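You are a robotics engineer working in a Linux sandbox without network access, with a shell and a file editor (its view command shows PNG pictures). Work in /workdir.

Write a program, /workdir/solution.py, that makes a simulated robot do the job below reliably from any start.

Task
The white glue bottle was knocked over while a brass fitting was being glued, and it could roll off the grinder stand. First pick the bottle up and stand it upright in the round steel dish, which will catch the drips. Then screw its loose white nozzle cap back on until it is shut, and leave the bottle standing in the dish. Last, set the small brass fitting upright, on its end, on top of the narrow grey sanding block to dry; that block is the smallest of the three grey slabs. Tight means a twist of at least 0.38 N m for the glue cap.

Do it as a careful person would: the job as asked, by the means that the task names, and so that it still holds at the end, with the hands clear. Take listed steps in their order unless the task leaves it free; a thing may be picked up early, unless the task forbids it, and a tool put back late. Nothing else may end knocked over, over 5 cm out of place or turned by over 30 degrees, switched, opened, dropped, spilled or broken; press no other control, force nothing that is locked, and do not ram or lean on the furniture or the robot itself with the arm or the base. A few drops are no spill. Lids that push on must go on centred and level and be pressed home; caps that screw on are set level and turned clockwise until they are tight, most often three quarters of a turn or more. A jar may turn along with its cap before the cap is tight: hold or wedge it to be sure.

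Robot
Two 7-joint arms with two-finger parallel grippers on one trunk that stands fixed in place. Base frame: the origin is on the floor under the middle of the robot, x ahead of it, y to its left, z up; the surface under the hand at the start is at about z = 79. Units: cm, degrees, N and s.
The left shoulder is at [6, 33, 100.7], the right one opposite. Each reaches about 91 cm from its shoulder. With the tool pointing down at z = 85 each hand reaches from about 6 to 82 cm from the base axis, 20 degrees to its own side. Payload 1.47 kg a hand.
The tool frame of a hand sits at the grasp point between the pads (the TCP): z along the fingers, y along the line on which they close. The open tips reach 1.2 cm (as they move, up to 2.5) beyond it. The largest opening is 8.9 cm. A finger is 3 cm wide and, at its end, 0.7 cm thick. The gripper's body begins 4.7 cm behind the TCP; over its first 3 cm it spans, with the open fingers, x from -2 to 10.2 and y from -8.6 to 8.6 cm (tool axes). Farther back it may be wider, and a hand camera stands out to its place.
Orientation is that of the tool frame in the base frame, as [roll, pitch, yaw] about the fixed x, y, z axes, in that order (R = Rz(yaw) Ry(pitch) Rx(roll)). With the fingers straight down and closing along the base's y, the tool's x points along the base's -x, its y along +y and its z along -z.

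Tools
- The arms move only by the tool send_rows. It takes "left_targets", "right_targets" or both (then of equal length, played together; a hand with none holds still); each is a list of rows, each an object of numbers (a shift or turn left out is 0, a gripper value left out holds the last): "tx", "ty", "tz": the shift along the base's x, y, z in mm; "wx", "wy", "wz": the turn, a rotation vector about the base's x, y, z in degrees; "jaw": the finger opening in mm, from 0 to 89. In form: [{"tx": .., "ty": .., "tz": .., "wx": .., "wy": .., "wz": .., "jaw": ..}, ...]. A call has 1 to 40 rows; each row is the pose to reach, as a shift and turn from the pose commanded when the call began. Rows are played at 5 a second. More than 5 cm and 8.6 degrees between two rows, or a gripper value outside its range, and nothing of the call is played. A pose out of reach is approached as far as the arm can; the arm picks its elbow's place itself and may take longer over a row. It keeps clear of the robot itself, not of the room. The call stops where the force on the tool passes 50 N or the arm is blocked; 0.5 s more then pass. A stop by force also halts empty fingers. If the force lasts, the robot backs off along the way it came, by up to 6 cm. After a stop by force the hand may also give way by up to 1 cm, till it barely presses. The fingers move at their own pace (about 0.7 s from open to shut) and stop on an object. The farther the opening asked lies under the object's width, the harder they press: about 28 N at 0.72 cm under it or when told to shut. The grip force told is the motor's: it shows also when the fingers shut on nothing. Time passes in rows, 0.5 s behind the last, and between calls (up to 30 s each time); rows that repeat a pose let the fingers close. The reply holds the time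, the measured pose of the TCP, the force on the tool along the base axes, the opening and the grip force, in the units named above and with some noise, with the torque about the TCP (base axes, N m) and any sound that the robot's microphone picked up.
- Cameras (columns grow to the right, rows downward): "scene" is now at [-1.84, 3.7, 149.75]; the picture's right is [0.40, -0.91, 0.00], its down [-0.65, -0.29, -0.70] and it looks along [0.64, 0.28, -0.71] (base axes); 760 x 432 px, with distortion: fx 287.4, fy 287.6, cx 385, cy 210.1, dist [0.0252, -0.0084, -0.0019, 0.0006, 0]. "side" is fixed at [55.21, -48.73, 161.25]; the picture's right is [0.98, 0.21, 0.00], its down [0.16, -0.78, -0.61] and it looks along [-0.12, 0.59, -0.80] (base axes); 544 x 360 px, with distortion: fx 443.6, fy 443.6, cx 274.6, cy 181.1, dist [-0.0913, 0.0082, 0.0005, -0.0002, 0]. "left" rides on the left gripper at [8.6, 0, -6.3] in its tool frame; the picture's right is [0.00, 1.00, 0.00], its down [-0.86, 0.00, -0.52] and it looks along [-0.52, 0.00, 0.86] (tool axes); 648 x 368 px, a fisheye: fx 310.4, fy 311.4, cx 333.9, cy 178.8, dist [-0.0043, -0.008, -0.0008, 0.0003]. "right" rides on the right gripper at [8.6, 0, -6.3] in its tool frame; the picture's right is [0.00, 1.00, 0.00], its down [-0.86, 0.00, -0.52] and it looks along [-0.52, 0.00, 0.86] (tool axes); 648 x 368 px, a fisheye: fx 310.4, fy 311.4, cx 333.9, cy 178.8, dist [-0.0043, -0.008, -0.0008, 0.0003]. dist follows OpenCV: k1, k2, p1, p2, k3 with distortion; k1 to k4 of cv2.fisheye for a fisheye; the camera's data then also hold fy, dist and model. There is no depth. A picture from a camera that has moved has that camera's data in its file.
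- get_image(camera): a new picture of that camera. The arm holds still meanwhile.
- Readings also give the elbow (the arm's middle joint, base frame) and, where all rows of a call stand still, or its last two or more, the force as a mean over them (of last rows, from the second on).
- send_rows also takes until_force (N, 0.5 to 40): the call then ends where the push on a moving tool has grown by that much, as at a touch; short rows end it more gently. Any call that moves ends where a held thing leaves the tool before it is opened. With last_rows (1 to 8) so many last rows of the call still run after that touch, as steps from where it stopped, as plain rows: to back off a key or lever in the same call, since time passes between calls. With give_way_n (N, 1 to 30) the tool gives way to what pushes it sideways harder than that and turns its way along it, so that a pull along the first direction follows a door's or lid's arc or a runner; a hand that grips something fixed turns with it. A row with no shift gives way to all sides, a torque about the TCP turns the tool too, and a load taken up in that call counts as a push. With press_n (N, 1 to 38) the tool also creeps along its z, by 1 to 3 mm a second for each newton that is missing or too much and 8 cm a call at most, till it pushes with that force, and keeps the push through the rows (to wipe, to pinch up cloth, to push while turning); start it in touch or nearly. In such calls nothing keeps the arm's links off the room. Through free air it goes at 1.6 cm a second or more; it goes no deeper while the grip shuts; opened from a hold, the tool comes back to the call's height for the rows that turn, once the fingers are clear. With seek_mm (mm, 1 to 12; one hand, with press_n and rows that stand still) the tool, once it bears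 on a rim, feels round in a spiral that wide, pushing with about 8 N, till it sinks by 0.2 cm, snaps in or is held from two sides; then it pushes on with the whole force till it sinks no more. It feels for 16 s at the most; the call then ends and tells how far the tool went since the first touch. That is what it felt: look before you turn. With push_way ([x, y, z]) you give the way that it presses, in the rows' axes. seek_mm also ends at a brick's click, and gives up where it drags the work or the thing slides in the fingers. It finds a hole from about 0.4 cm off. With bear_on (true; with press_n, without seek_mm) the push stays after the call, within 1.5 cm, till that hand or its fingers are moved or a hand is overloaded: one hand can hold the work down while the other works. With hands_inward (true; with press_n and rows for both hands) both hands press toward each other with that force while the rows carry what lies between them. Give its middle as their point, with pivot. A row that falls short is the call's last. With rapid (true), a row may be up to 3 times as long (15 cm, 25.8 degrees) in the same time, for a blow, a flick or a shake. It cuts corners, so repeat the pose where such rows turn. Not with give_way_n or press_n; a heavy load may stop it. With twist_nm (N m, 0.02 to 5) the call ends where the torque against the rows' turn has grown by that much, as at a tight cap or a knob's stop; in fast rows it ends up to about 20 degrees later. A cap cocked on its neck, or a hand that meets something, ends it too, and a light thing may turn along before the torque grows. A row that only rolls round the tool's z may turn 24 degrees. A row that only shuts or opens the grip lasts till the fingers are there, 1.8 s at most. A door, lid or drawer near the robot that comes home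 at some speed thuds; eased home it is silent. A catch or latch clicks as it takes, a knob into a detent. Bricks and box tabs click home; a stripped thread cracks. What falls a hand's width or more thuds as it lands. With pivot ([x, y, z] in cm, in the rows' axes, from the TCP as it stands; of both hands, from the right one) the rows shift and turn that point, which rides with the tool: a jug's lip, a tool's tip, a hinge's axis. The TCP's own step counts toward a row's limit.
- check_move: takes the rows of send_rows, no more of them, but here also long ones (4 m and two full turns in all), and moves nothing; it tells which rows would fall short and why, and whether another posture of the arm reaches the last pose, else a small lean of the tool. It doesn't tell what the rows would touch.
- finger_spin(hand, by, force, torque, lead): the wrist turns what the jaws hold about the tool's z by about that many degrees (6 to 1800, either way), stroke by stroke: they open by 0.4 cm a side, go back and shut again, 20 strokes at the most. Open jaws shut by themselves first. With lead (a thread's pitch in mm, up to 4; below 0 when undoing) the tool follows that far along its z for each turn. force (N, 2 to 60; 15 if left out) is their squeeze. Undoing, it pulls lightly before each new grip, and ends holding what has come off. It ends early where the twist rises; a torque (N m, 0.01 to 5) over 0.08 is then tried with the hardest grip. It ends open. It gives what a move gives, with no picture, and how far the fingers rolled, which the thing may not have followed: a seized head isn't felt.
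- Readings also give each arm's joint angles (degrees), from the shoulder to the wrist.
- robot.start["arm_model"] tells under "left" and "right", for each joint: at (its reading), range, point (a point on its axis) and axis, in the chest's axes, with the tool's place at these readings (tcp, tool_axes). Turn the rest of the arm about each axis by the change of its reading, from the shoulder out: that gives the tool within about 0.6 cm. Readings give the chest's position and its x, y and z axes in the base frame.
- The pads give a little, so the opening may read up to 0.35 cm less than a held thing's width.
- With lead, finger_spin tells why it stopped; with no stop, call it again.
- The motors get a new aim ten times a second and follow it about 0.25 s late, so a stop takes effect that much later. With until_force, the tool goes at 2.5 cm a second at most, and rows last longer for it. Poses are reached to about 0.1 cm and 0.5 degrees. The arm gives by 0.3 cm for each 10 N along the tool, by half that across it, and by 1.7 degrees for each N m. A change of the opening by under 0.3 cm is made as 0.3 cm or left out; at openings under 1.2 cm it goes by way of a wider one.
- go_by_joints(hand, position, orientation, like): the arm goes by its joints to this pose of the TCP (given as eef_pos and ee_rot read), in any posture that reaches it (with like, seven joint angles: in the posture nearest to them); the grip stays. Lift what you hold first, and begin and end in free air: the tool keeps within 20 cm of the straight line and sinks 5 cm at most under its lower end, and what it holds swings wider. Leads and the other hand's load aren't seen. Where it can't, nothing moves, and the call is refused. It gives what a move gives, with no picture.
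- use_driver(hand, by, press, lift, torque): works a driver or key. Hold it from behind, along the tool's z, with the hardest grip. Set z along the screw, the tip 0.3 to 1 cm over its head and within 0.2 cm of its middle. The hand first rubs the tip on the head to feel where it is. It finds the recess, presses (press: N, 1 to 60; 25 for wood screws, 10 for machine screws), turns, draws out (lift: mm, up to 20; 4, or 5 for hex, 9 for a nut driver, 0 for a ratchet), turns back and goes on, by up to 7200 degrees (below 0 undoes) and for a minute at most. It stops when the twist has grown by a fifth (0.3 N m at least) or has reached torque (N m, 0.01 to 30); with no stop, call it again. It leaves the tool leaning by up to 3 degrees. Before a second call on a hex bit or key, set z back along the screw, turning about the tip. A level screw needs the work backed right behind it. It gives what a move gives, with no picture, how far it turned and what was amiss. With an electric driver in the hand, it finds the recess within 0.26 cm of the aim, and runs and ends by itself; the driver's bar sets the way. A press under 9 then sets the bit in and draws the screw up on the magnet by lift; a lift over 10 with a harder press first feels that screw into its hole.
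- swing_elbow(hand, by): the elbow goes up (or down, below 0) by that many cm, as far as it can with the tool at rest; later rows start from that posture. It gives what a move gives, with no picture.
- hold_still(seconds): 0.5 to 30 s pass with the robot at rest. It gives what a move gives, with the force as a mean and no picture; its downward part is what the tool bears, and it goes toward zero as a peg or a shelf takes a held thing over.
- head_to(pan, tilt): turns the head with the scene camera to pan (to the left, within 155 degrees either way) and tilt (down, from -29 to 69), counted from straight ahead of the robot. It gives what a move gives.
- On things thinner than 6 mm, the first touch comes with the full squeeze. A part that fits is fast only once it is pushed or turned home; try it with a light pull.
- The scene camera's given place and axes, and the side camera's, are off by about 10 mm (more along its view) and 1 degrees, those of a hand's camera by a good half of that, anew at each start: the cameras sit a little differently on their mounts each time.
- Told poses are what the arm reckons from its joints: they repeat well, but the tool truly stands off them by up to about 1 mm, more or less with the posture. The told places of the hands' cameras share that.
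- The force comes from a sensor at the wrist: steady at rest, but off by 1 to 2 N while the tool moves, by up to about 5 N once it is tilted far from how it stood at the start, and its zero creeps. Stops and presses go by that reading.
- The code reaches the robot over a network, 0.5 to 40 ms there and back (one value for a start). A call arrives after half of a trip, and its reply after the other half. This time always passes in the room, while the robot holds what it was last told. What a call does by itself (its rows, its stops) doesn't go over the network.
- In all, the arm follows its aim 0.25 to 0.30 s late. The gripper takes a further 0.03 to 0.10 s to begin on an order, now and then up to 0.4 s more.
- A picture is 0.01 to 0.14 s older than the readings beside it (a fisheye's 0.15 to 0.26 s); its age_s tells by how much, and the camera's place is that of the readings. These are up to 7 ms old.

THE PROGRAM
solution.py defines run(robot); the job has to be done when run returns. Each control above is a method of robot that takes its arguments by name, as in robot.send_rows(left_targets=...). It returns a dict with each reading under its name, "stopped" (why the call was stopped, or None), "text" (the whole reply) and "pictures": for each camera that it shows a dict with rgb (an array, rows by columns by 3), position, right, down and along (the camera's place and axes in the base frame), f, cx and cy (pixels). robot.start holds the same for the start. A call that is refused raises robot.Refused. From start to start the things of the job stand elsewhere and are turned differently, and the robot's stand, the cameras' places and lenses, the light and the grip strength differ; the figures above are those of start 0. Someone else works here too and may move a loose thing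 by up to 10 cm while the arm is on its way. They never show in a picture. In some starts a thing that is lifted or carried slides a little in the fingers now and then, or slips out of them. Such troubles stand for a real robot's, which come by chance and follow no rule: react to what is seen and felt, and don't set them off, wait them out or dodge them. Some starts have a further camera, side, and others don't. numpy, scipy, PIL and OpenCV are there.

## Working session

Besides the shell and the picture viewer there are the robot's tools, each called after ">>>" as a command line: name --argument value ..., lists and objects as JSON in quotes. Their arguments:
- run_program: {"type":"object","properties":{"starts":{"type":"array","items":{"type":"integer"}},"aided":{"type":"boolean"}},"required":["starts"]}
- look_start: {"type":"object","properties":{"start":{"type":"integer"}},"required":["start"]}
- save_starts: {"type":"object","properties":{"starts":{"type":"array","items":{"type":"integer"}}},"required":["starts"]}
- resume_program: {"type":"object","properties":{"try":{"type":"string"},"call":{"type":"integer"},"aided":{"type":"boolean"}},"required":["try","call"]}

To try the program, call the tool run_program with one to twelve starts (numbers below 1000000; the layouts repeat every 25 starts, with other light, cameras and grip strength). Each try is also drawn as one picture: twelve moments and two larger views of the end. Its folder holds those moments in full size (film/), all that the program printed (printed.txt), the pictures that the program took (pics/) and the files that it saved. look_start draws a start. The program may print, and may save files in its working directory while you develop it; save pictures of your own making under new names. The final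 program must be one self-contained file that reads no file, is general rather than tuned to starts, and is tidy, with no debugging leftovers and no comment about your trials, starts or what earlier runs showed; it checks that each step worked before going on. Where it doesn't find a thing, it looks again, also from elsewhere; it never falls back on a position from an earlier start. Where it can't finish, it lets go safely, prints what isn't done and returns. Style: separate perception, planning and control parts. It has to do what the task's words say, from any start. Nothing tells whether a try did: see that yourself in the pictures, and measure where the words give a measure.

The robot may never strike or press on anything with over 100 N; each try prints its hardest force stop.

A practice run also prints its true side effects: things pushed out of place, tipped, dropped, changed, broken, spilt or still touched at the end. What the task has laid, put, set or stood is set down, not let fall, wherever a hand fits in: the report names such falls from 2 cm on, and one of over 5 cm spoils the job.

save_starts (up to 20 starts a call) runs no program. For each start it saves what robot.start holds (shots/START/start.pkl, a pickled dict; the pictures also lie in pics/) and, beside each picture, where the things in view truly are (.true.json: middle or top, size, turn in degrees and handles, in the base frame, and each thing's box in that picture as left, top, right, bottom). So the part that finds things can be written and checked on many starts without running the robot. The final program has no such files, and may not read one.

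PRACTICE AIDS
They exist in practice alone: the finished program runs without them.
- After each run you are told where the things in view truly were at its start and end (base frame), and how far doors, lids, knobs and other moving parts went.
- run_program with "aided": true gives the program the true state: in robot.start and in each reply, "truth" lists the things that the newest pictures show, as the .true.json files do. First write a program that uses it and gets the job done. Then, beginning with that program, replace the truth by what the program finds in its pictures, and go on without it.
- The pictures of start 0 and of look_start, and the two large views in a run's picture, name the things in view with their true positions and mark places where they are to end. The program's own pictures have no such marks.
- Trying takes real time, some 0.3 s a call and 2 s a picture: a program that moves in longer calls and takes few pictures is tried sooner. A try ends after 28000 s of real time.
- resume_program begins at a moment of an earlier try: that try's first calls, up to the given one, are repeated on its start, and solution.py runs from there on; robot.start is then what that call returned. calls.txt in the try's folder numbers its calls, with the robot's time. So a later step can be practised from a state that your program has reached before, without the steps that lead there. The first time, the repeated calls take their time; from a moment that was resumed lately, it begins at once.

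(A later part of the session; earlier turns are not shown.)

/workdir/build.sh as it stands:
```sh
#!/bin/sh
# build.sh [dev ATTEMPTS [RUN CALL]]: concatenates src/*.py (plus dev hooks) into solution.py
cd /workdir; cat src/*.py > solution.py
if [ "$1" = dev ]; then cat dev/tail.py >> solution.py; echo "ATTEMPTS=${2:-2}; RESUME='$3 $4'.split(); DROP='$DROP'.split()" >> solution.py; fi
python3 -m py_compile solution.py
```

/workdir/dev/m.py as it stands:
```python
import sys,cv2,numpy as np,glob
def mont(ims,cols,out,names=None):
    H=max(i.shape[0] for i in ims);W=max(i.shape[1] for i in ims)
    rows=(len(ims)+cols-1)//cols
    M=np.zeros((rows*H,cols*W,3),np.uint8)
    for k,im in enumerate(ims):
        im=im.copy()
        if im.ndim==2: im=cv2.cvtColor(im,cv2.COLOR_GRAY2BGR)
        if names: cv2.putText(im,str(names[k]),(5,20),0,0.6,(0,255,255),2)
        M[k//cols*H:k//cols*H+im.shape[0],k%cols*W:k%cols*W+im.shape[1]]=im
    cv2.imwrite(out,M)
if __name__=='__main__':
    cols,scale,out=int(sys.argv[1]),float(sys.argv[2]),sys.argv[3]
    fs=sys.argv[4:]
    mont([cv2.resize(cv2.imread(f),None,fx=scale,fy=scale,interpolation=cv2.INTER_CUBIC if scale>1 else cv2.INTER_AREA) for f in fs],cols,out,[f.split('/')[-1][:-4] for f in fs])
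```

```bash
cd /workdir && cat src/5_job.py; cat dev/tail.py
```

```text
# ======================================================================================
# The job: steps that each check their result, and what to do when one fails
# ======================================================================================

class Job:
    ATTEMPTS = 9
    TIGHT, TIGHT_ENOUGH = 0.50, 0.41   # N m: the twist aimed at, and the least that is accepted

    def __init__(self, robot):
        self.rig = Rig(robot)
        self.scene = Scene(self.rig.released)
        self.planner = Planner({hand: Arm(robot.start, hand) for hand in SIDE}, self.scene)
        self.mounts = {}
        self.taken_at = dict.fromkeys(SIDE)   # for a hand that carries something: its stance where it took it
        self.cap_is_tight = False

    # ---- getting about ----

    def note_held_things(self):
        for hand, grip in self.rig.grips.items():
            if grip:
                self.scene.poses[grip.thing] = self.rig.tool(hand) @ grip.pose

    def other_arm(self, hand):
        """The arm that `hand` has to keep clear of."""
        self.note_held_things()
        return self.planner.spheres(self.rig.stance(OTHER[hand]))

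    def travel(self, goal):
        """Bring an arm into the planned stance if there is a clear way; tells whether there was."""
        hand, other_arm = goal.hand, self.other_arm(goal.hand)
        low_ways = LOW_WAYS if self.rig.stance(hand).load() in ((CAP,), (FITTING,)) else ()
        for margin, climb in (*low_ways, *itertools.product(MARGINS, [np.inf])):
            now = self.rig.stance(hand)
            there = replace(now, tool=goal.tool, joints=goal.joints)
            start, end = (self.planner.in_the_open(stance, other_arm, margin) for stance in (now, there))
            corners = self.planner.way(start, end.joints, other_arm, margin, climb)
            if corners is None:
                continue
            hops = [self.planner.at_joints(now, joints)
                    for a, b in zip(corners, corners[1:]) for joints in between(a, b, 25.0)]
            if start is not now:
                self.rig.slide_to(hand, start.tool, step=1.5)
            if all(map(self.rig.take_posture, hops[:-1] + [end])):
                if end is not there:
                    self.rig.slide_to(hand, goal.tool, step=1.5)
                return True
        return False

    def travel_to_any(self, goals):
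        for goal in itertools.islice(filter(None, goals), 4):
            if self.travel(goal):
                return goal
        raise NoWay("there is no clear way for the hand")

    def parks(self, hand):
        now = self.rig.stance(hand)
        return np.abs(now.joints - REST_JOINTS).max() < 10 or self.travel(self.planner.at_joints(now, REST_JOINTS))

    def make_room(self, hand):
        """Park the other hand unless it holds something; this one may have to get out of its way first."""
        other = OTHER[hand]
        if not (self.rig.grips[other] or self.parks(other) or self.parks(hand) and self.parks(other)):
            raise NoWay(f"there is no clear way back for the {other} hand")

    # ---- looking ----

    def look(self, hand):
        picture = self.rig.picture(hand)
        mount = self.mounts.get(hand, np.zeros(6))
        return View(hand, picture, self.rig.tool(hand), self.rig.opening(hand), mount, self.other_arm(hand))

    def survey(self, shift):
        """Look over the bench with both hands, and find the things and the obstacles."""
        views = []
        for hand in SIDE:
            self.make_room(hand)
            self.rig.set_opening(hand, 0)
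            tools = survey_poses(hand, shift)
            stances = [Stance(hand, tool, 0, None, self.planner.posture(hand, tool)) for tool in tools]
            own = [self.look(hand) for stance in stances if stance.joints is not None and self.travel(stance)]
            if len(own) < 4:
                raise NoWay(f"the {hand} hand can't get over the bench")
            if hand not in self.mounts:
                self.mounts[hand] = calibrate(own)
            views += own
        self.scene.survey(views)

    def need(self, *things):
        for thing in things:
            if thing not in self.scene.poses:
                raise Setback(f"the {thing.name} was not found")

    def seek(self, thing, hand, along_with=()):
        """Look for the thing from several sides with this hand's camera; gives the view that showed it."""
        used = []
        for _ in range(3):
            lookouts = self.planner.lookouts(self.rig.stance(hand), (thing, *along_with), self.other_arm(hand), used)
            used.append(self.travel_to_any(lookouts))
            view = self.look(hand)
            if self.scene.find_again(thing, view):
                return view
        raise Setback(f"the {thing.name} is not seen near its last place")

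    def check_place_of(self, thing, hand):
        if not self.scene.find_again(thing, self.look(hand)):
            self.seek(thing, hand)

    def measure_grip(self, hand, views):
        """See how the held thing sits in the fingers; it may have slid."""
        grip, tool = self.rig.grips[hand], self.rig.tool(hand)
        pose = best_of(fit_held(grip.thing, tool, grip.pose, views, self.scene.hider(grip.thing)), least=0.4)
        if pose:
            self.rig.grips[hand] = Grip(grip.thing, pose)

    # ---- taking and setting down ----

    def hover_before(self, grasps, tried):
        """Bring an open hand before the first of the planned grasps to which there is a way; gives that one.
        Grasps that are like those `tried` in vain come last."""
        def times_tried(stance):
            return sum(old.hand == stance.hand and turn_between(old.tool, stance.tool) < 20 for old in tried)

        for _ in grasps[:4]:
            grasp = min(grasps, key=times_tried)
            self.make_room(grasp.hand)
            self.rig.set_opening(grasp.hand, grasp.opening)
            hover = self.planner.onward(grasp, drawn_back(grasp.tool))
            if hover and self.travel(hover):
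                return grasp
            tried.append(grasp)
        raise NoWay("there is no clear way to a grip") if grasps else NoGrip("there is no room for a grip")

    def take(self, thing, plan):
        """Grip the thing in a stance from `plan`. It is looked at from close by,
        and again between the open fingers, since someone may move it. A poor view from close by
        will do once the thing has been seen well from elsewhere. Gives the hand."""
        tried, seen_from_elsewhere = [], False
        for _ in range(5):
            planned_for, grasp = self.scene.poses[thing], self.hover_before(plan(), tried)
            hand, view = grasp.hand, self.look(grasp.hand)
            seen = self.scene.find_again(thing, view) or seen_from_elsewhere and self.scene.is_still_there(thing, view)
            if not seen:
                self.seek(thing, hand)
                seen_from_elsewhere = True
            elif thing.is_near(planned_for, self.scene.poses[thing]):
                tool = moved_along(grasp.tool, thing, planned_for, self.scene.poses[thing])
                self.rig.slide_to(hand, drawn_back(tool))
                blocked = self.rig.follow(hand, straight(drawn_back(tool), tool, step=0.5), until_force=8)
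                if not blocked and self.rig.is_at(hand, tool) and self.scene.is_still_there(thing, self.look(hand)):
                    self.rig.grip(hand, thing, self.scene.poses[thing])
                    return hand
                tried.append(grasp)
                self.rig.slide_to(hand, drawn_back(tool), step=1.0)
                self.check_place_of(thing, hand)
        raise Setback(f"the {thing.name} could not be gripped")

    def pick_up(self, thing, plan):
        hand = self.take(thing, plan)
        self.taken_at[hand] = self.rig.stance(hand)
        self.rig.slide_to(hand, self.rig.tool(hand).shifted(5 * Z), step=0.6)
        return hand

    def let_go(self, hand):
        """Open the fingers and draw the hand out."""
        self.taken_at[hand] = None
        self.note_held_things()
        self.rig.set_opening(hand, min(FULL_OPENING, self.rig.opening(hand) + 1.2))
        self.rig.follow(hand, straight(self.rig.tool(hand), drawn_back(self.rig.tool(hand)), step=1.0))

    def lower_onto(self, hand, goal):
        """Bring the held thing straight down to the goal until its support bears it."""
        self.rig.slide_to(hand, Pose([*goal.p[:2], self.rig.tool(hand).p[2]], goal.R))
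        self.rig.slide_to(hand, goal.shifted(2 * Z), step=0.5, until_force=6)
        if not self.rig.lower_to_touch(hand, 4.0, force=3.5):
            raise Setback(f"the {self.rig.grips[hand].thing.name} met nothing to stand on")

    def set_down(self, hand, support, places, rise, inspect):
        """Set the held thing on the support. `places` lists the places on it; `inspect` takes a last
        look at support and grip while the thing hangs `rise` over its place."""
        thing = self.rig.grips[hand].thing
        for _ in range(4):
            self.make_room(hand)
            placings = self.planner.placings(hand, self.rig.grips[hand], places(self.scene), support)
            above = (self.planner.onward(stance, stance.tool.shifted(rise * Z)) for _, stance in placings)
            planned = self.travel_to_any(above).tool.shifted(-rise * Z)
            place, origin = planned @ self.rig.grips[hand].pose, places(self.scene)[0][0].p
            inspect()
            grip = self.rig.grips[hand]
            place = set_at(planned @ grip.pose, place.p + places(self.scene)[0][0].p - origin, place.axis)
            goal = grip.tool_for(place)
            stayed = length(self.rig.tool(hand).p - planned.p - rise * Z) < 1
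            if stayed and length(goal.p - planned.p) < 1.2 and turn_between(planned, goal) < 6:
                self.lower_onto(hand, goal)
                self.let_go(hand)
                self.scene.poses[thing] = place
                return
        raise Setback(f"the {thing.name} could not be lined up with its place")

    def move_on_table(self, thing, places, choices):
        hand = self.pick_up(thing, lambda: self.planner.carries(thing, places, choices=choices))
        self.set_down(hand, None, lambda _: places, 4.0, lambda: self.measure_grip(hand, [self.look(hand)]))
        self.seek(thing, hand)

    def pick_up_part(self, thing, plan):
        """Pick up the cap or the fitting. If `plan` has no grip for it as it lies, it is first stood, or else
        laid, on a roomy part of the table. A cap that is set down on the edge of its skirt settles upright."""
        for _ in range(5):
            with suppress(NoGrip):   # from close by it may turn out to lie otherwise
                if plan():
                    return self.pick_up(thing, plan)
                upright = places_on(thing, table_spots(self.scene, thing), (0, 24) if thing is CAP else (0,))
                if self.planner.carries(thing, upright):
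                    self.move_on_table(thing, upright, grasp_choices)
                else:
                    self.move_on_table(thing, self.planner.handy_places(thing), rough_grasp_choices)
        raise Setback(f"there is no room to grip the {thing.name}")

    # ---- first: the bottle into the dish ----

    def stand_bottle(self):
        self.need(BOTTLE, DISH)
        hand = self.pick_up(BOTTLE, lambda: self.planner.carries(BOTTLE, dish_places(self.scene), DISH))

        def inspect():
            self.rig.set_opening(OTHER[hand], FULL_OPENING)
            views = []
            with suppress(NoWay):
                views.append(self.seek(DISH, OTHER[hand], along_with=(BOTTLE,)))
            self.measure_grip(hand, views + [self.look(hand)])

        self.set_down(hand, DISH, dish_places, 5.0, inspect)
        self.make_room(hand)
        self.seek(BOTTLE, hand, along_with=(DISH,))
        self.check_place_of(DISH, hand)
        if not self.scene.bottle_stands_in_dish():
            raise Setback("the glue bottle does not stand in the dish")

    # ---- second: the cap onto the bottle ----

    def aim_cap(self, hand, first):
        """Look at the held cap and the neck with the same camera; gives the tool pose that joins them."""
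        self.rig.slide_to(hand, first.shifted(LOOK_GAP * Z))
        view = self.look(hand)
        self.measure_grip(hand, [view])
        bottle = best_of([fit_outline(BOTTLE.shape, set_at(self.scene.poses[BOTTLE], self.scene.poses[BOTTLE].p),
                                      [view], (0.3, 0.3, 0.05, 0.3, 0.3, 0), self.scene.hider(BOTTLE))], least=0.3)
        neck = (bottle or self.scene.poses[BOTTLE])(BOTTLE.shape.height * Z)
        grip = self.rig.grips[hand]
        return grip.tool_for(set_at(first @ grip.pose, neck))

    def held_cap(self, hand):
        return self.rig.tool(hand) @ self.rig.grips[hand].pose

    def thread_holds(self, hand, free_force):
        """Pull lightly at the cap, step by step. If it holds, the hand goes back; else the cap has come up with it."""
        for pull in range(1, 6):
            self.rig.slide_to(hand, self.rig.tool(hand).shifted(0.4 * Z), step=0.1)
            if self.rig.lift_force(hand) < free_force - 2.0:
                self.rig.slide_to(hand, self.rig.tool(hand).shifted((0.15 - 0.4 * pull) * Z), step=0.15)
                return True
        return False

    def start_thread(self, hand, first):
        """Set the cap on the neck and give it a first turn; if the thread doesn't take, try a little aside."""
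        offsets = [0.27 * heading(yaw) for yaw in (0, 180, 120, 300, 60, 240)]
        taken = self.taken_at[hand]
        for offset in [np.zeros(3), *offsets, *(1.8 * offset for offset in offsets)]:
            goal = self.aim_cap(hand, first).shifted(offset)
            self.rig.slide_to(hand, goal.shifted(1.3 * Z), step=1.0)
            free_force = self.rig.lift_force(hand)
            self.taken_at[hand] = None   # a cap that may hang in the thread must not be carried off
            if self.rig.lower_to_touch(hand, 2.2, force=5):
                self.rig.turn(hand, self.held_cap(hand).p, STROKE, step=8, press_n=5, twist_nm=0.25)
            if self.thread_holds(hand, free_force):
                return
            self.taken_at[hand] = taken
        raise Setback("the cap's thread did not take")

    def grip_cap_anew(self, hand, first):
        """Open, turn the wrist back and grip again, centred on the cap. Gives the torque reading at no load."""
        cap = set_at(self.held_cap(hand), [*self.held_cap(hand).p[:2], self.scene.neck().p[2] + 0.15])
        self.rig.set_opening(hand, opening_for(CAP, 1.0))
        self.rig.slide_to(hand, grasp_pose(CAP, cap, CAP_GRIP_HEIGHT, bearing(-first.R[:, 0]), 0))
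        no_load = self.rig.twist(hand)
        self.rig.grip(hand, CAP, cap)
        return no_load

    def screw_home(self, hand, first):
        """Run the cap down until it binds, then tighten it in small steps while reading the twist."""
        for _ in range(12):
            self.grip_cap_anew(hand, first)
            if self.rig.turn(hand, self.held_cap(hand).p, STROKE, step=6, twist_nm=0.18):
                break
        else:
            raise Setback("the cap turns without getting tight")
        no_load, greatest = self.grip_cap_anew(hand, first), 0.0
        for _ in range(int(STROKE / 2.5)):
            self.rig.turn(hand, self.held_cap(hand).p, 2.5, step=2.5)
            twist = self.rig.twist(hand) - no_load
            greatest = max(greatest, twist)
            if twist > self.TIGHT or greatest > max(self.TIGHT_ENOUGH, twist) + 0.05:   # or the fingers slip
                break
        print(f"cap tightened to {greatest:.2f} N m")
        if greatest < self.TIGHT_ENOUGH:
            raise Setback("the cap is not tight")

    def close_bottle(self):
        self.need(CAP)
        turning, holding = self.planner.screwing()
        turner, holder, planned_for = turning.hand, holding.hand, self.scene.poses[BOTTLE]

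        def as_planned(stance):
            if length(self.scene.poses[BOTTLE].p - planned_for.p) > 1.5:
                raise Setback("the glue bottle has moved")
            return [replace(stance, tool=moved_along(stance.tool, BOTTLE, planned_for, self.scene.poses[BOTTLE]))]

        threaded = False
        if self.scene.cap_is_on_neck():
            self.take(BOTTLE, lambda: as_planned(holding))
            self.take(CAP, lambda: as_planned(turning))
            threaded = self.thread_holds(turner, self.rig.lift_force(turner))
        else:
            self.pick_up_part(CAP, lambda: self.planner.cap_grasps(turning))
            self.travel_to_any([self.planner.onward(turning, turning.tool.shifted(LOOK_GAP * Z))])
            self.take(BOTTLE, lambda: as_planned(holding))
        if not threaded:
            self.start_thread(turner, turning.tool)
        self.screw_home(turner, turning.tool)
        self.let_go(turner)
        self.let_go(holder)
        for thing in (BOTTLE, CAP):
            self.check_place_of(thing, turner)
        self.cap_is_tight = self.scene.bottle_stands_in_dish() and self.scene.cap_is_on_neck()
        if not self.cap_is_tight:
            raise Setback("the shut bottle is not seen standing in the dish")

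    # ---- last: the fitting onto the block ----

    def stand_fitting(self):
        self.need(FITTING, BLOCK)
        hand = self.pick_up_part(FITTING, lambda: self.planner.carries(FITTING, block_places(self.scene)))

        def inspect():
            view = self.look(hand)
            self.measure_grip(hand, [view])
            if not self.scene.find_again(BLOCK, view):
                self.seek(BLOCK, hand)

        self.set_down(hand, BLOCK, block_places, 4.0, inspect)
        self.check_place_of(FITTING, hand)
        if not self.scene.fitting_stands_on_block():
            raise Setback("the brass fitting does not stand on the block")

    # ---- the whole ----

    def left_to_do(self):
        steps = ((self.scene.bottle_stands_in_dish(), "stand the glue bottle in the dish", self.stand_bottle),
                 (self.cap_is_tight, "screw the cap on", self.close_bottle),
                 (self.scene.fitting_stands_on_block(), "stand the brass fitting on the block", self.stand_fitting))
        return [(name, step) for done, name, step in steps if not done]

    def put_down(self, hand):
        """Set the held thing back where it was taken, or failing that on whatever is under it."""
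        taken = self.taken_at[hand]
        with suppress(Setback):
            if taken:
                self.travel_to_any([self.planner.onward(taken, taken.tool.shifted(4 * Z))])
                return self.lower_onto(hand, taken.tool)
        if self.rig.grips[hand]:
            self.rig.lower_to_touch(hand, self.rig.tool(hand).p[2] - TABLE_Z, force=4)

    def withdraw(self):
        """Let go of everything safely and park both hands; one that carries something goes last."""
        for hand in sorted(SIDE, key=lambda each: (bool(self.taken_at[each]), self.rig.stance(each).load() != (CAP,))):
            try:
                if self.rig.grips[hand]:
                    self.put_down(hand)
                stance = self.rig.stance(hand)
                if stance.grip or self.planner.hand_clearance(stance, [stance.tool])[0] < 1.5:
                    self.let_go(hand)
                self.taken_at[hand] = None
                self.parks(hand)
            except Setback as setback:
                print(f"while drawing back: {setback}")
        with suppress(Setback):
            for hand in SIDE:
                self.parks(hand)

    def run(self):
        for attempt in range(self.ATTEMPTS):
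            try:
                if not attempt:
                    self.clear_the_bench()
                self.survey(shift=np.array([-1.5, 3.0 * (-1) ** attempt, 0]) * min(attempt, 1))
                while self.left_to_do():
                    name, step = self.left_to_do()[0]
                    step()
                    print(f"done: {name}")
            except (Setback, ValueError, cv2.error) as setback:   # the last two: pictures that show too little
                print(f"setback: {setback}")
            self.withdraw()
            if not self.left_to_do():
                return
        print("not done: " + "; ".join(name for name, _ in self.left_to_do()))

    def clear_the_bench(self):
        """Before anything is known, draw both hands up and toward the trunk."""
        for hand in SIDE:
            tool = self.rig.tool(hand)
            self.rig.slide_to(hand, Pose([min(tool.p[0], 33), tool.p[1], max(tool.p[2], 108)], tool.R))


def run(robot):
    Job(robot).run()


# ---- dev hooks ----
import pickle as _pk, time as _tm, traceback as _tb
np.set_printoptions(precision=2, suppress=True, linewidth=200)
_N={BOTTLE:'wood glue bottle',CAP:'glue cap',FITTING:'brass fitting',DISH:'steel parts dish',BLOCK:'grey sanding block'}
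_J=[None]; _log=open('log.txt','w'); _n=[0]
def L(*a): print(f"{_J[0].rig.readings['t']:.0f}s c{_n[0]}",*a,file=_log,flush=True)
def _truth(th):
    for t in _J[0].rig.readings.get('truth') or []:
        if t['name']==_N[th]: return t
def _err(th,pose):
    t=_truth(th)
    if not t: return f"at {th.centre(pose)} tilt {pose.tilt:.0f}"
    return f"err {th.centre(pose)-t['centre']} tilt {pose.tilt:.1f}/{t['tilt']} true {t['centre']}"
def _wrap(cls,name,after):
    f=getattr(cls,name)
    def g(*a,**k):
        t=_tm.time(); r=f(*a,**k); after(r,_tm.time()-t,*a,**k); return r
    setattr(cls,name,g)
def _call(r,dt,rig,control,**k):
    _n[0]+=1
    if r: L('stop',r[:13],r[r.find(':')+2:][:28],[ (h,rig.readings[h+'_eef_pos'],rig.readings[h+'_ft_force']) for h in SIDE if h+'_targets' in k])
_wrap(Rig,'call',_call)
_merits=[]
_bo=best_of
def best_of(s,least=0.5):
    s=list(s); _merits[:]=sorted([round(float(x.merit),2) for x in s])[::-1][:3]; return _bo(s,least)
def _c(t):
    sw=swing(-Z,t.axis); return f"{t.p.round(1)} yaw{bearing((rotation(-sw)@t.R@TOOL_DOWN)[:,0]):.0f} lean{length(sw)*-np.sign(t.R[2,0]):.0f}"
def _look(v,dt,job,hand):
    r=job.rig.readings; v.truth=r.get('truth'); st={k:x for k,x in r.items() if k not in('pictures','text')}
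    _pk.dump((hand,r['pictures'][hand],st,job.mounts.get(hand),v.other_arm,{t.name:(p.p,p.R) for t,p in job.scene.poses.items()}),open(f'v{_n[0]:03d}.pkl','wb'))
_wrap(Job,'look',_look)
def _sv(r,dt,s,v):
    L(f'survey {dt:.0f}s',*[f"{t.name[-4:]} {t.centre(p).round(1)} {p.tilt:.0f}" for t,p in s.poses.items()])
    T={x['name']:x for w in v for x in getattr(w,'truth',None) or []}
    for t in _N:
        x=T.get(_N[t]); p=s.poses.get(t)
        if x and (not p or length(t.centre(p)-x['centre'])>0.6): L('MISSED',t.name,x['centre'],x['tilt'])
    _pk.dump(({k.name:(p.p,p.R) for k,p in s.poses.items()},s.relief),open('scene.pkl','wb'))
    _pk.dump((_J[0].mounts,{k.name:(p.p,p.R) for k,p in s.poses.items()},s.relief),open(f'scene{_n[0]:03d}.pkl','wb'))
_wrap(Scene,'survey',_sv)
_wrap(Scene,'find_again',lambda r,dt,s,th,v:L('find',th.name,v.hand,r,_merits,_err(th,s.poses[th])))
def _mg(r,dt,j,h,v):
    g=j.rig.grips[h]; L('grip',g.thing.name,_merits,g.pose.p,g.pose.axis,j.rig.opening(h),j.rig.readings[h+'_finger_force'],_err(g.thing,j.rig.tool(h)@g.pose))
_wrap(Job,'measure_grip',_mg)
def _tr(r,dt,j,g):
    q=j.rig.stance(g.hand).joints
    if not r or np.abs(q-g.joints).max()>6 or j.scene.poses and np.abs(g.joints-REST_JOINTS).max()>1 and j.rig.opening(g.hand)>1:
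        L(f'travel {g.hand} {_c(g.tool)} {dt:.0f}s',r,q.round().astype(int),'off',round(np.abs(q-g.joints).max()))
_wrap(Job,'travel',_tr)
_rc=Rig.call
def _call2(rig,control,**k):
    try: return _rc(rig,control,**k)
    except Setback as e: L(e); raise
Rig.call=_call2
_wrap(Scene,'is_still_there',lambda r,dt,s,th,v:L('still',th.name,r,_merits,_err(th,s.poses[th])))
def _state(j):
    _pk.dump(dict(mounts=j.mounts,poses={k.name:(p.p,p.R) for k,p in j.scene.poses.items()},relief=j.scene.relief,table=j.scene.table,tight=j.cap_is_tight,
                  readings={k:x for k,x in j.rig.readings.items() if k!='pictures'}),open(f'state{_n[0]:03d}.pkl','wb'))
def _step(name):
    f=getattr(Job,name)
    def g(j):
        _state(j); L('STEP',name)
        for th in dict(stand_bottle=(BOTTLE,DISH),close_bottle=(CAP,),stand_fitting=(FITTING,BLOCK))[name]: _fool(j,th)
        return f(j)
    setattr(Job,name,g)
for _x in ('stand_bottle','close_bottle','stand_fitting'): _step(_x)
def _aim(r,dt,j,h,first):
    t=_truth(BOTTLE); L('aim',_merits,(r@j.rig.grips[h].pose).p,t and t['centre'])
_wrap(Job,'aim_cap',_aim)
_wrap(Job,'thread_holds',lambda r,dt,j,h,f:L('holds',r,f,j.rig.readings.get(h+'_mean force')))
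_wrap(Job,'grip_cap_anew',lambda r,dt,j,h,f:L('regrip',j.rig.tool(h).p,j.rig.readings[h+'_ft_force'],j.rig.opening(h)))
_tw=[]
_wrap(Rig,'twist',lambda r,dt,rig,h:_tw.append(r))
_wrap(Job,'screw_home',lambda r,dt,*a:L('twists',np.array(_tw[-14:])))
_print=print
def print(*a,**k):
    _print(*a,**k)
    if 'file' not in k: L(*a)
import os as _os
def _want(kind,th):
    """DROP holds words like 3:drop:cap or 4:fool:dish (start number first)"""
    w=f"{_os.getcwd().split('start')[-1]}:{kind}:{th.name.split()[-1]}"
    if w in DROP: DROP.remove(w); return True
def _fool(j,th):
    if not _want('fool',th): return
    S=j.scene; d=np.random.default_rng(int(_os.getcwd().split('start')[-1])); P=S.poses[th]
    for k in range(500):
        Q=P.turned(d.uniform(-25,25)*Z,th.centre(P)).shifted(d.uniform(7-k/80,10)*heading(d.uniform(0,360)))
        if S.distance(Q(th.shape.surface)+[0,0,0.1],(th,)).min()>1.5*(th is not BLOCK)-9*(th is BLOCK) and th.centre(Q)[0]>39: break
    S.poses[th]=Q; L('FOOLED',th.name,th.centre(P),th.centre(Q))
_pu=Job.pick_up
def _pick(j,th,plan):
    h=_pu(j,th,plan)
    if _want('drop',th):
        pass; t=j.rig.tool(h); d=np.random.default_rng(int(1000*abs(t.p[0])))
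        up=t.shifted(-3*X if th is FITTING else (X+7*Y-Z)*(th is CAP)); j.rig.slide_to(h,up); st=j.rig.stance(h)
        for k in range(200):
            goal=up.turned((d.uniform(62,80)-k/6)*heading(d.uniform(0,360))*(th is not BOTTLE),up.p); tools=straight(up,goal); oa=j.other_arm(h)
            end,cl=j.planner.trace(st,tools,oa)
            if end and min(cl.min(),j.planner.hand_clearance(st,tools,(),oa).min())>2: break
        j.rig.follow(h,tools)
        for jaw in (th.width+1.5,th.width-1.15): j.rig.call('send_rows',**{h+'_targets':[{'jaw':10*jaw}]})
        L('DROPPED',th.name); j.rig.check_grips()
    return h
Job.pick_up=_pick
for _x in ('move_on_table',): _wrap(Job,_x,lambda r,dt,j,th,*a,_x=_x:L('AFTER',_x,th.name,_err(th,j.scene.poses[th])))
def run(robot):
    t=_tm.time(); Job.ATTEMPTS=ATTEMPTS
    if RESUME:
        st=_pk.load(open(f'/workdir/runs/{RESUME[0]}/state{int(RESUME[1]):03d}.pkl','rb')); _n[0]=int(RESUME[1])
        class R:
            start={**st['readings'],**robot.start}
            start.update({k:st['readings'][k] for k in('arm_model',)})
            def __getattr__(s,k): return getattr(robot,k)
        j=_J[0]=Job(R()); j.mounts=st['mounts']; j.cap_is_tight=st['tight']; j.scene.table=st.get('table',j.scene.table)
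        j.scene.set_relief(st['relief']+0.3); j.scene.poses={t:Pose(*st['poses'][t.name]) for t in _N if t.name in st['poses']}
        def once(shift): del j.survey
        j.survey=once; j.clear_the_bench=lambda:None
    else: _J[0]=Job(robot)
    try: _J[0].run()
    except Exception: L(_tb.format_exc()); raise
    L('end, real',round(_tm.time()-t))
```

```bash
cd /workdir && ./build.sh && rm -rf dev/src_v8 && cp -r src dev/src_v8 && md5sum solution.py && cat /tmp/m2.py && nproc && free -g
```

```text
a0a9372f3015d074ff9732a4206553b2  solution.py
exec(open('/workdir/dev/common.py').read())
seen=set(); rows=[]
for f in sorted(glob.glob('/workdir/runs/*/scene???.pkl'),reverse=True):
    run=f.split('/')[-2]; c=int(f[-7:-4]); d=f'/workdir/runs/{run}/'
    try:
        M,P,H=pickle.load(open(f,'rb'))
        prev=max([0]+[int(g[-7:-4]) for g in glob.glob(d+'scene???.pkl') if int(g[-7:-4])<c])
        fs=[g for g in sorted(glob.glob(d+'v???.pkl')) if prev<int(g[-7:-4])<=c]
        T={}
        for g in fs[-20:]: T.update({t['name']:t for t in pickle.load(open(g,'rb'))[2].get('truth') or []})
        t=T.get('brass fitting'); key=(run,t and tuple(np.round(t['centre'])))
        if not T or key in seen or (t and t['tilt']==0 and prev==0 and len(seen)%3): seen.add(key); continue
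        seen.add(key)
        V=[load_view(g,M) for g in fs[-20:]]; V=[v for v in V if v.st[v.hand+'_width']<1]
    except Exception as e: continue
    if len(V)<8: continue
    S=Scene({}); S.poses={k:Pose(*P[k.name]) for k in N if k.name in P and k is not FITTING}; S.relief=np.maximum(H+0.3,TABLE_Z)
    ss=list(S.sightings(FITTING,V,WORK_AREA,S.hider(FITTING,S.distance_to_things)))
    near=lambda s:t is not None and length(FITTING.centre(s.pose)-t['centre'])<1.6
    tr=max([s for s in ss if near(s)],key=lambda s:s.merit,default=None); fa=max([s for s in ss if not near(s)],key=lambda s:s.merit,default=None)
    print(run,c,t and t['tilt'],'true',tr and (round(float(tr.merit),2),round(tr.pose.tilt)),'false',fa and (round(float(fa.merit),2),FITTING.centre(fa.pose).round().tolist()),flush=True)
2
               total        used        free      shared  buff/cache   available
Mem:               3           0           2           0           1           3
Swap:              0           0           0
```

>>> run_program --starts '[112233,245678,371904,488120]'

```text
start 112233: the program ran to its end; ended at 380 s after 228 calls; force stops 0; side effects: none; picture: runs/044_start112233/film.png
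truly, at the start (base frame, cm): wood glue bottle middle [34.3, 5.1, 82.6], turned -90.0 degrees; steel parts dish middle [44.8, -15.5, 81.1], turned -7.0 degrees; brass fitting middle [45.0, 1.0, 80.6], turned -90.0 degrees; grey sanding block middle [68.1, -3.4, 84.0], turned -145.0 degrees; eye shield middle [57.0, -23.4, 106.1], turned to 0.0 degrees (shut 100.0, open 0.0); tool rest middle [48.6, -23.5, 88.0], slid to 0.0 (shut 0.0, open 2.2); tool rest clamp knob middle [47.7, -27.1, 87.1], turned to 180.0 degrees (shut 0.0, open 180.0); grinding wheel middle [59.2, -23.7, 89.7], turned to 0.0 degrees (shut 0.0, open 360.0); fittings box middle [55.2, 11.6, 89.0], turned -57.0 degrees; glue cap middle [35.0, -15.0, 81.1], turned -90.0 degrees; grinder switch middle [50.7, -34.5, 82.1], turned to -14.0 degrees (shut -14.0, open 14.0); concrete paver middle [52.4, 28.7, 81.5], turned -57.0 degrees; clear fittings pack middle [61.1, 11.1, 86.8], turned -57.0 degrees; grey lapping stone middle [58.5, 32.7, 85.5], turned -31.0 degrees; belt roller middle [32.9, -45.3, 87.9], turned to 0.0 degrees (shut 0.0, open 360.0); orange rag middle [72.4, -15.2, 83.1], its own corners [[63.6, -10.3, 79.5], [62.3, -19.6, 79.2], [83.5, -23.3, 80.3], [82.2, -2.5, 81.0]], 49% lying open
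truly, at the end (base frame, cm): wood glue bottle middle [44.3, -15.7, 88.7], turned 128.0 degrees; steel parts dish middle [44.8, -15.5, 81.1], turned -8.0 degrees; brass fitting middle [67.7, -3.7, 87.6], turned -113.0 degrees; grey sanding block middle [68.2, -3.4, 84.0], turned -145.0 degrees; belt roller middle [32.9, -45.3, 87.9], turned to 0.0 degrees (shut 0.0, open 360.0); glue cap middle [44.3, -15.7, 99.2], turned 85.0 degrees; tool rest clamp knob middle [47.7, -27.1, 87.1], turned to 180.0 degrees (shut 0.0, open 180.0); eye shield middle [57.0, -23.4, 106.1], turned to 0.0 degrees (shut 100.0, open 0.0); tool rest middle [48.6, -23.5, 88.0], slid to 0.0 (shut 0.0, open 2.2); rusty steel wedge middle [46.5, 59.0, 90.7], turned -12.0 degrees; grinder switch middle [50.7, -34.5, 82.1], turned to -14.0 degrees (shut -14.0, open 14.0); quench pot middle [37.0, -65.0, 83.5], turned -90.0 degrees; concrete paver middle [52.4, 28.7, 81.5], turned -57.0 degrees; grey lapping stone middle [58.5, 32.7, 85.5], turned -31.0 degrees; grinding wheel middle [59.2, -23.7, 89.7], turned to 0.0 degrees (shut 0.0, open 360.0)
truly, parts that move: eye shield turns from 100 (shut) to 0 (open) degrees: 0 at the start, 0 to 0 on the way, 0 at the end; tool rest slides from 0 (shut) to 22 (open) mm: 0 at the start, 0 to 0 on the way, 0 at the end; tool rest clamp knob turns from 0 (shut) to 180 (open) degrees: 180 at the start, 180 to 180 on the way, 180 at the end; grinding wheel turns from 0 (shut) to 360 (open) degrees: 0 at the start, 0 to 0 on the way, 0 at the end; grinder switch turns from -14 (shut) to 14 (open) degrees: -14 at the start, -14 to -14 on the way, -14 at the end; belt roller turns from 0 (shut) to 360 (open) degrees: 0 at the start, 0 to 0 on the way, 0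 at the end
done: stand the glue bottle in the dish
cap tightened to 0.53 N m
done: screw the cap on
done: stand the brass fitting on the block

start 245678: the program ran to its end; ended at 371 s after 223 calls; force stops 0; side effects: none; picture: runs/044_start245678/film.png
truly, at the start (base frame, cm): wood glue bottle middle [34.3, 15.1, 82.6], turned -90.0 degrees; steel parts dish middle [46.8, -6.0, 81.1], turned -14.0 degrees; brass fitting middle [45.0, 11.0, 80.6], turned -90.0 degrees; grey sanding block middle [68.2, 6.6, 84.0], turned -145.0 degrees; eye shield middle [57.0, -13.4, 106.1], turned to 0.0 degrees (shut 100.0, open 0.0); tool rest middle [48.6, -13.5, 88.0], slid to 0.0 (shut 0.0, open 2.2); tool rest clamp knob middle [47.7, -17.1, 87.1], turned to 180.0 degrees (shut 0.0, open 180.0); grinding wheel middle [59.2, -13.7, 89.7], turned to 0.0 degrees (shut 0.0, open 360.0); grinder switch middle [50.7, -24.5, 82.1], turned to -14.0 degrees (shut -14.0, open 14.0); glue cap middle [35.0, -5.0, 81.1], turned -90.0 degrees; belt roller middle [32.9, -35.3, 87.9], turned to 0.0 degrees (shut 0.0, open 360.0); fittings box middle [55.2, 21.6, 89.0], turned -57.0 degrees; orange rag middle [72.4, -5.2, 83.1], its own corners [[63.6, -0.3, 79.5], [62.3, -9.6, 79.2], [83.5, -13.3, 80.3], [82.2, 7.5, 81.0]], 49% lying open; clear fittings pack middle [61.1, 21.1, 86.8], turned -57.0 degrees; wide pine packer middle [68.2, 6.8, 80.5], turned -145.0 degrees; concrete paver middle [52.4, 38.7, 81.5], turned -57.0 degrees
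truly, at the end (base frame, cm): wood glue bottle middle [46.8, -5.5, 88.7], turned 142.0 degrees; steel parts dish middle [46.8, -6.0, 81.1], turned -14.0 degrees; brass fitting middle [68.2, 6.7, 87.6], turned -91.0 degrees; grey sanding block middle [68.2, 6.6, 84.0], turned -145.0 degrees; belt roller middle [32.9, -35.3, 87.9], turned to 0.0 degrees (shut 0.0, open 360.0); quench pot middle [37.0, -55.0, 83.5], turned -90.0 degrees; tool rest clamp knob middle [47.7, -17.1, 87.1], turned to 180.0 degrees (shut 0.0, open 180.0); glue cap middle [46.8, -5.5, 99.2], turned 71.0 degrees; eye shield middle [57.0, -13.4, 106.1], turned to 0.0 degrees (shut 100.0, open 0.0); tool rest middle [48.6, -13.5, 88.0], slid to 0.0 (shut 0.0, open 2.2); concrete paver middle [52.4, 38.7, 81.5], turned -57.0 degrees; grinder switch middle [50.7, -24.5, 82.1], turned to -14.0 degrees (shut -14.0, open 14.0); fittings box middle [55.2, 21.6, 89.0], turned -57.0 degrees; rusty steel wedge middle [46.5, 69.0, 90.7], turned -12.0 degrees
truly, parts that move: eye shield turns from 100 (shut) to 0 (open) degrees: 0 at the start, 0 to 0 on the way, 0 at the end; tool rest slides from 0 (shut) to 22 (open) mm: 0 at the start, 0 to 0 on the way, 0 at the end; tool rest clamp knob turns from 0 (shut) to 180 (open) degrees: 180 at the start, 180 to 180 on the way, 180 at the end; grinding wheel turns from 0 (shut) to 360 (open) degrees: 0 at the start, 0 to 0 on the way, 0 at the end; grinder switch turns from -14 (shut) to 14 (open) degrees: -14 at the start, -14 to -14 on the way, -14 at the end; belt roller turns from 0 (shut) to 360 (open) degrees: 0 at the start, 0 to 0 on the way, 0 at the end
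done: stand the glue bottle in the dish
cap tightened to 0.51 N m
done: screw the cap on
done: stand the brass fitting on the block

start 371904: the program ran to its end; ended at 488 s after 305 calls; force stops 0; side effects: none; picture: runs/044_start371904/film.png
truly, at the start (base frame, cm): wood glue bottle middle [44.3, 15.1, 82.6], turned -90.0 degrees; steel parts dish middle [55.4, -4.6, 81.1], turned -76.0 degrees; brass fitting middle [55.0, 11.0, 80.6], turned -90.0 degrees; grey sanding block middle [78.2, 6.6, 84.0], turned -145.0 degrees; glue cap middle [45.0, -5.0, 81.1], turned -90.0 degrees; tool rest middle [58.6, -13.5, 88.0], slid to 0.0 (shut 0.0, open 2.2); tool rest clamp knob middle [57.7, -17.1, 87.1], turned to 180.0 degrees (shut 0.0, open 180.0); eye shield middle [67.0, -13.4, 106.1], turned to 0.0 degrees (shut 100.0, open 0.0); belt roller middle [42.9, -35.3, 87.9], turned to 0.0 degrees (shut 0.0, open 360.0); grinding wheel middle [69.2, -13.7, 89.7], turned to 0.0 degrees (shut 0.0, open 360.0); grinder switch middle [60.7, -24.5, 82.1], turned to -14.0 degrees (shut -14.0, open 14.0); fittings box middle [65.2, 21.6, 89.0], turned -57.0 degrees; clear fittings pack middle [71.1, 21.1, 86.8], turned -57.0 degrees; concrete paver middle [62.4, 38.7, 81.5], turned -57.0 degrees
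truly, at the end (base frame, cm): wood glue bottle middle [55.5, -4.7, 88.7], turned 141.0 degrees; steel parts dish middle [55.4, -4.6, 81.1], turned -76.0 degrees; brass fitting middle [75.2, 4.9, 87.6], turned -102.0 degrees; grey sanding block middle [78.2, 6.6, 84.0], turned -145.0 degrees; belt roller middle [42.9, -35.3, 87.9], turned to 0.0 degrees (shut 0.0, open 360.0); quench pot middle [47.0, -55.0, 83.5], turned -90.0 degrees
truly, parts that move: tool rest slides from 0 (shut) to 22 (open) mm: 0 at the start, 0 to 0 on the way, 0 at the end; tool rest clamp knob turns from 0 (shut) to 180 (open) degrees: 180 at the start, 180 to 180 on the way, 180 at the end; eye shield turns from 100 (shut) to 0 (open) degrees: 0 at the start, 0 to 0 on the way, 0 at the end; belt roller turns from 0 (shut) to 360 (open) degrees: 0 at the start, 0 to 0 on the way, 0 at the end; grinding wheel turns from 0 (shut) to 360 (open) degrees: 0 at the start, 0 to 0 on the way, 0 at the end; grinder switch turns from -14 (shut) to 14 (open) degrees: -14 at the start, -14 to -14 on the way, -14 at the end
done: stand the glue bottle in the dish
setback: the glue cap is not in the right hand
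cap tightened to 0.52 N m
done: screw the cap on
done: stand the brass fitting on the block

start 488120: the program ran to its end; ended at 361 s after 216 calls; force stops 0; side effects: none; picture: runs/044_start488120/film.png
truly, at the start (base frame, cm): wood glue bottle middle [44.3, 10.1, 82.6], turned -90.0 degrees; steel parts dish middle [57.1, -9.4, 81.1], turned -84.0 degrees; brass fitting middle [55.0, 6.0, 80.6], turned -90.0 degrees; grey sanding block middle [78.2, 1.6, 84.0], turned -145.0 degrees; fittings box middle [65.2, 16.6, 89.0], turned -57.0 degrees; glue cap middle [45.0, -10.0, 81.1], turned -90.0 degrees; tool rest middle [58.6, -18.5, 88.0], slid to 0.0 (shut 0.0, open 2.2); eye shield middle [67.0, -18.4, 106.1], turned to 0.0 degrees (shut 100.0, open 0.0); tool rest clamp knob middle [57.7, -22.1, 87.1], turned to 180.0 degrees (shut 0.0, open 180.0); clear fittings pack middle [71.1, 16.1, 86.8], turned -57.0 degrees; concrete paver middle [62.4, 33.7, 81.5], turned -57.0 degrees; belt roller middle [42.9, -40.3, 87.9], turned to 0.0 degrees (shut 0.0, open 360.0); grinding wheel middle [69.2, -18.7, 89.7], turned to 0.0 degrees (shut 0.0, open 360.0); grey lapping stone middle [68.5, 37.7, 85.5], turned -31.0 degrees; grinder switch middle [60.7, -29.5, 82.1], turned to -14.0 degrees (shut -14.0, open 14.0)
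truly, at the end (base frame, cm): wood glue bottle middle [57.1, -9.5, 88.7], turned 141.0 degrees; steel parts dish middle [57.1, -9.4, 81.1], turned -84.0 degrees; brass fitting middle [78.3, 1.9, 87.6], turned -115.0 degrees; grey sanding block middle [78.2, 1.6, 84.0], turned -145.0 degrees; belt roller middle [42.9, -40.3, 87.9], turned to 0.0 degrees (shut 0.0, open 360.0); quench pot middle [47.0, -60.0, 83.5], turned -90.0 degrees
truly, parts that move: tool rest slides from 0 (shut) to 22 (open) mm: 0 at the start, 0 to 0 on the way, 0 at the end; eye shield turns from 100 (shut) to 0 (open) degrees: 0 at the start, 0 to 0 on the way, 0 at the end; tool rest clamp knob turns from 0 (shut) to 180 (open) degrees: 180 at the start, 180 to 180 on the way, 180 at the end; belt roller turns from 0 (shut) to 360 (open) degrees: 0 at the start, 0 to 0 on the way, 0 at the end; grinding wheel turns from 0 (shut) to 360 (open) degrees: 0 at the start, 0 to 0 on the way, 0 at the end; grinder switch turns from -14 (shut) to 14 (open) degrees: -14 at the start, -14 to -14 on the way, -14 at the end
done: stand the glue bottle in the dish
cap tightened to 0.56 N m
done: screw the cap on
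done: stand the brass fitting on the block
```

View /workdir/runs/044_start371904/film.png

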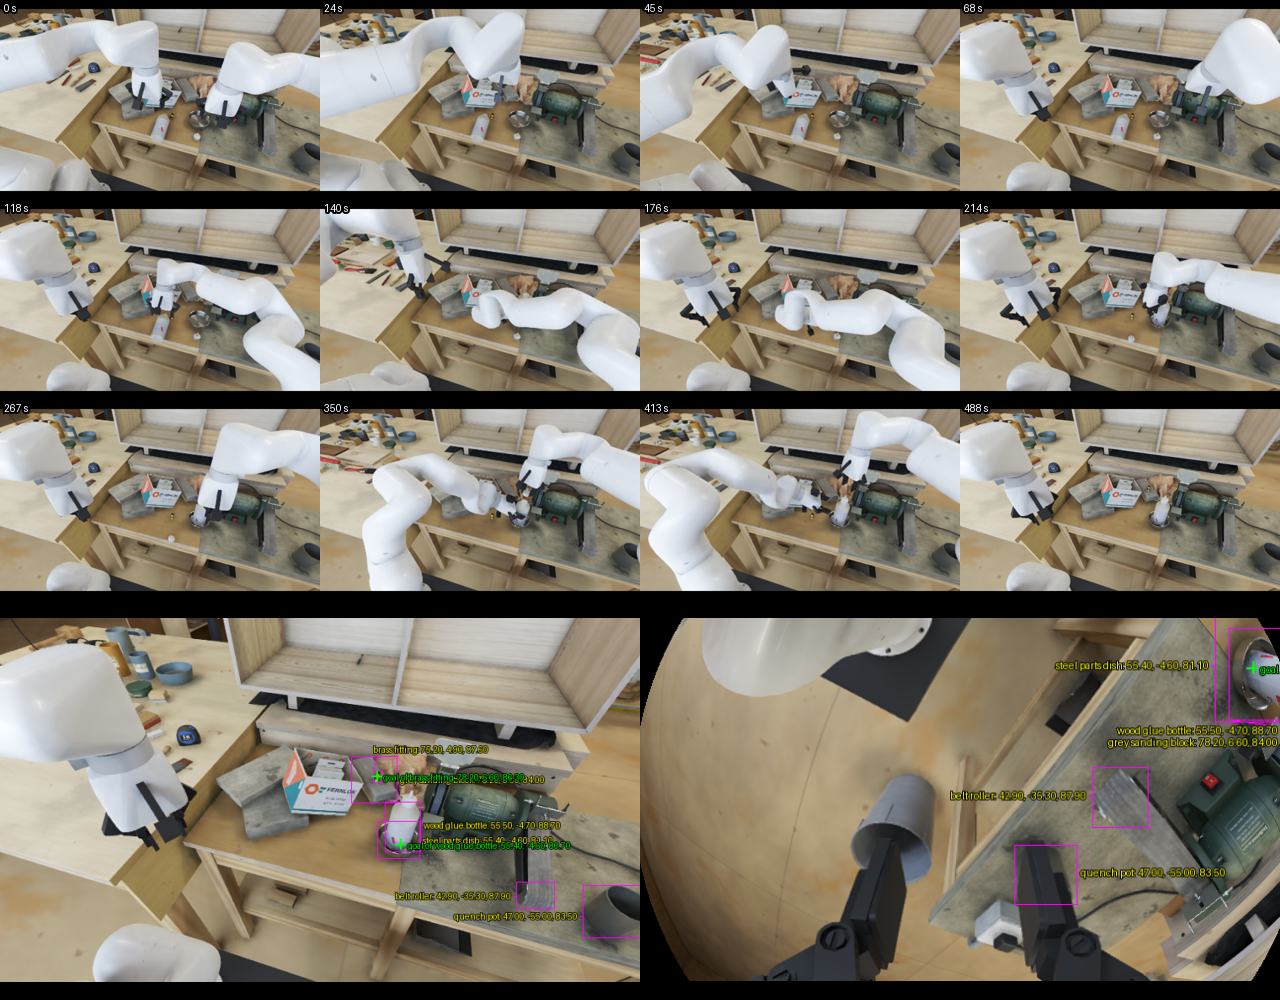

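```bash
cd /workdir && ls runs/044_start371904 runs/044_start371904/pics runs/044_start371904/film | head -120; sed -n 70,135p runs/044_start371904/calls.txt | cut -c1-170; ls runs/044_start488120/pics | tail -12
```

```text
runs/044_start371904:
calls.txt
film
film.png
pics
printed.txt
solution.py

runs/044_start371904/film:
00_0s.png
01_24s.png
02_45s.png
03_68s.png
04_118s.png
05_140s.png
06_176s.png
07_214s.png
08_267s.png
09_350s.png
10_413s.png
11_488s.png

runs/044_start371904/pics:
000_left.json
000_left.png
000_right.json
000_right.png
000_scene.json
000_scene.png
000_side.json
000_side.png
012_left.json
012_left.png
015_left.json
015_left.png
018_left.json
018_left.png
022_left.json
022_left.png
025_left.json
025_left.png
029_left.json
029_left.png
032_left.json
032_left.png
036_left.json
036_left.png
039_left.json
039_left.png
044_left.json
044_left.png
056_right.json
056_right.png
060_right.json
060_right.png
063_right.json
063_right.png
067_right.json
067_right.png
070_right.json
070_right.png
073_right.json
073_right.png
077_right.json
077_right.png
080_right.json
080_right.png
084_right.json
084_right.png
089_right.json
089_right.png
098_right.json
098_right.png
103_right.json
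103_right.png
117_left.json
117_left.png
120_right.json
120_right.png
137_right.json
137_right.png
139_right.json
139_right.png
147_right.json
147_right.png
152_right.json
152_right.png
167_left.json
167_left.png
171_left.json
171_left.png
174_left.json
174_left.png
177_left.json
177_left.png
180_left.json
180_left.png
183_left.json
183_left.png
187_left.json
187_left.png
190_left.json
190_left.png
193_left.json
193_left.png
197_left.json
197_left.png
206_right.json
206_right.png
209_right.json
209_right.png
212_right.json
212_right.png
216_right.json
216_right.png
219_right.json
219_right.png
222_right.json
222_right.png
225_right.json
70 74.6 s go_by_joints
71 75.6 s hold_still
72 75.7 s get_image
73 77.5 s go_by_joints
74 79.3 s go_by_joints
75 80.4 s hold_still
76 80.4 s get_image
77 111.8 s send_rows
78 113.5 s go_by_joints
79 115.1 s go_by_joints
80 116.7 s go_by_joints
81 118.3 s go_by_joints
82 119.3 s hold_still
83 119.3 s get_image
84 120.3 s send_rows
85 124.7 s send_rows
86 125.8 s hold_still
87 125.8 s get_image
88 127.3 s send_rows
89 129.7 s send_rows
90 132.2 s go_by_joints
91 133.5 s go_by_joints
92 134.9 s send_rows
93 136.3 s send_rows
94 139.6 s go_by_joints
95 141.4 s go_by_joints
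96 143.1 s go_by_joints
97 144.9 s go_by_joints
98 145.9 s hold_still
99 145.9 s get_image
100 147.4 s hold_still
101 147.4 s get_image
102 156.7 s send_rows
103 158.7 s send_rows
104 162.3 s send_rows
105 163.2 s send_rows
106 165.8 s send_rows
107 167.6 s go_by_joints
108 169.5 s go_by_joints
109 171.2 s go_by_joints
110 173.0 s go_by_joints
111 175.7 s go_by_joints
112 177.3 s go_by_joints
113 179.0 s go_by_joints
114 180.0 s hold_still
115 180.1 s get_image
116 181.2 s hold_still
117 181.3 s get_image
118 188.4 s send_rows
119 191.1 s go_by_joints
120 193.4 s go_by_joints
121 195.1 s go_by_joints
122 196.3 s go_by_joints
123 197.3 s hold_still
124 197.3 s get_image
125 198.3 s send_rows
126 202.7 s send_rows
127 203.7 s hold_still
128 203.7 s get_image
129 205.3 s send_rows
130 207.7 s send_rows
131 209.2 s send_rows
132 210.4 s go_by_joints
133 212.6 s go_by_joints
134 214.2 s go_by_joints
135 216.0 s go_by_joints
208_right.json
208_right.png
210_right.json
210_right.png
222_left.json
222_left.png
227_left.json
227_left.png
236_left.json
236_left.png
244_left.json
244_left.png
```

```bash
cd /workdir && ls runs/044_start371904/pics | grep png | tail -12; ls runs/044_start488120/pics | grep png | tail -8; A=runs/044_start371904/pics; B=runs/044_start488120/pics; python3 dev/m.py 3 0.66 /tmp/v.png $A/152_right.png $A/209_right.png $(ls $A/*.png | tail -5 | head -1) $(ls $A/*.png | tail -1) $B/210_right.png $B/244_left.png
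```

```text
236_right.png
243_right.png
247_right.png
259_left.png
264_left.png
268_right.png
306_right.png
308_right.png
319_left.png
323_left.png
332_left.png
339_left.png
164_left.png
169_right.png
208_right.png
210_right.png
222_left.png
227_left.png
236_left.png
244_left.png
```

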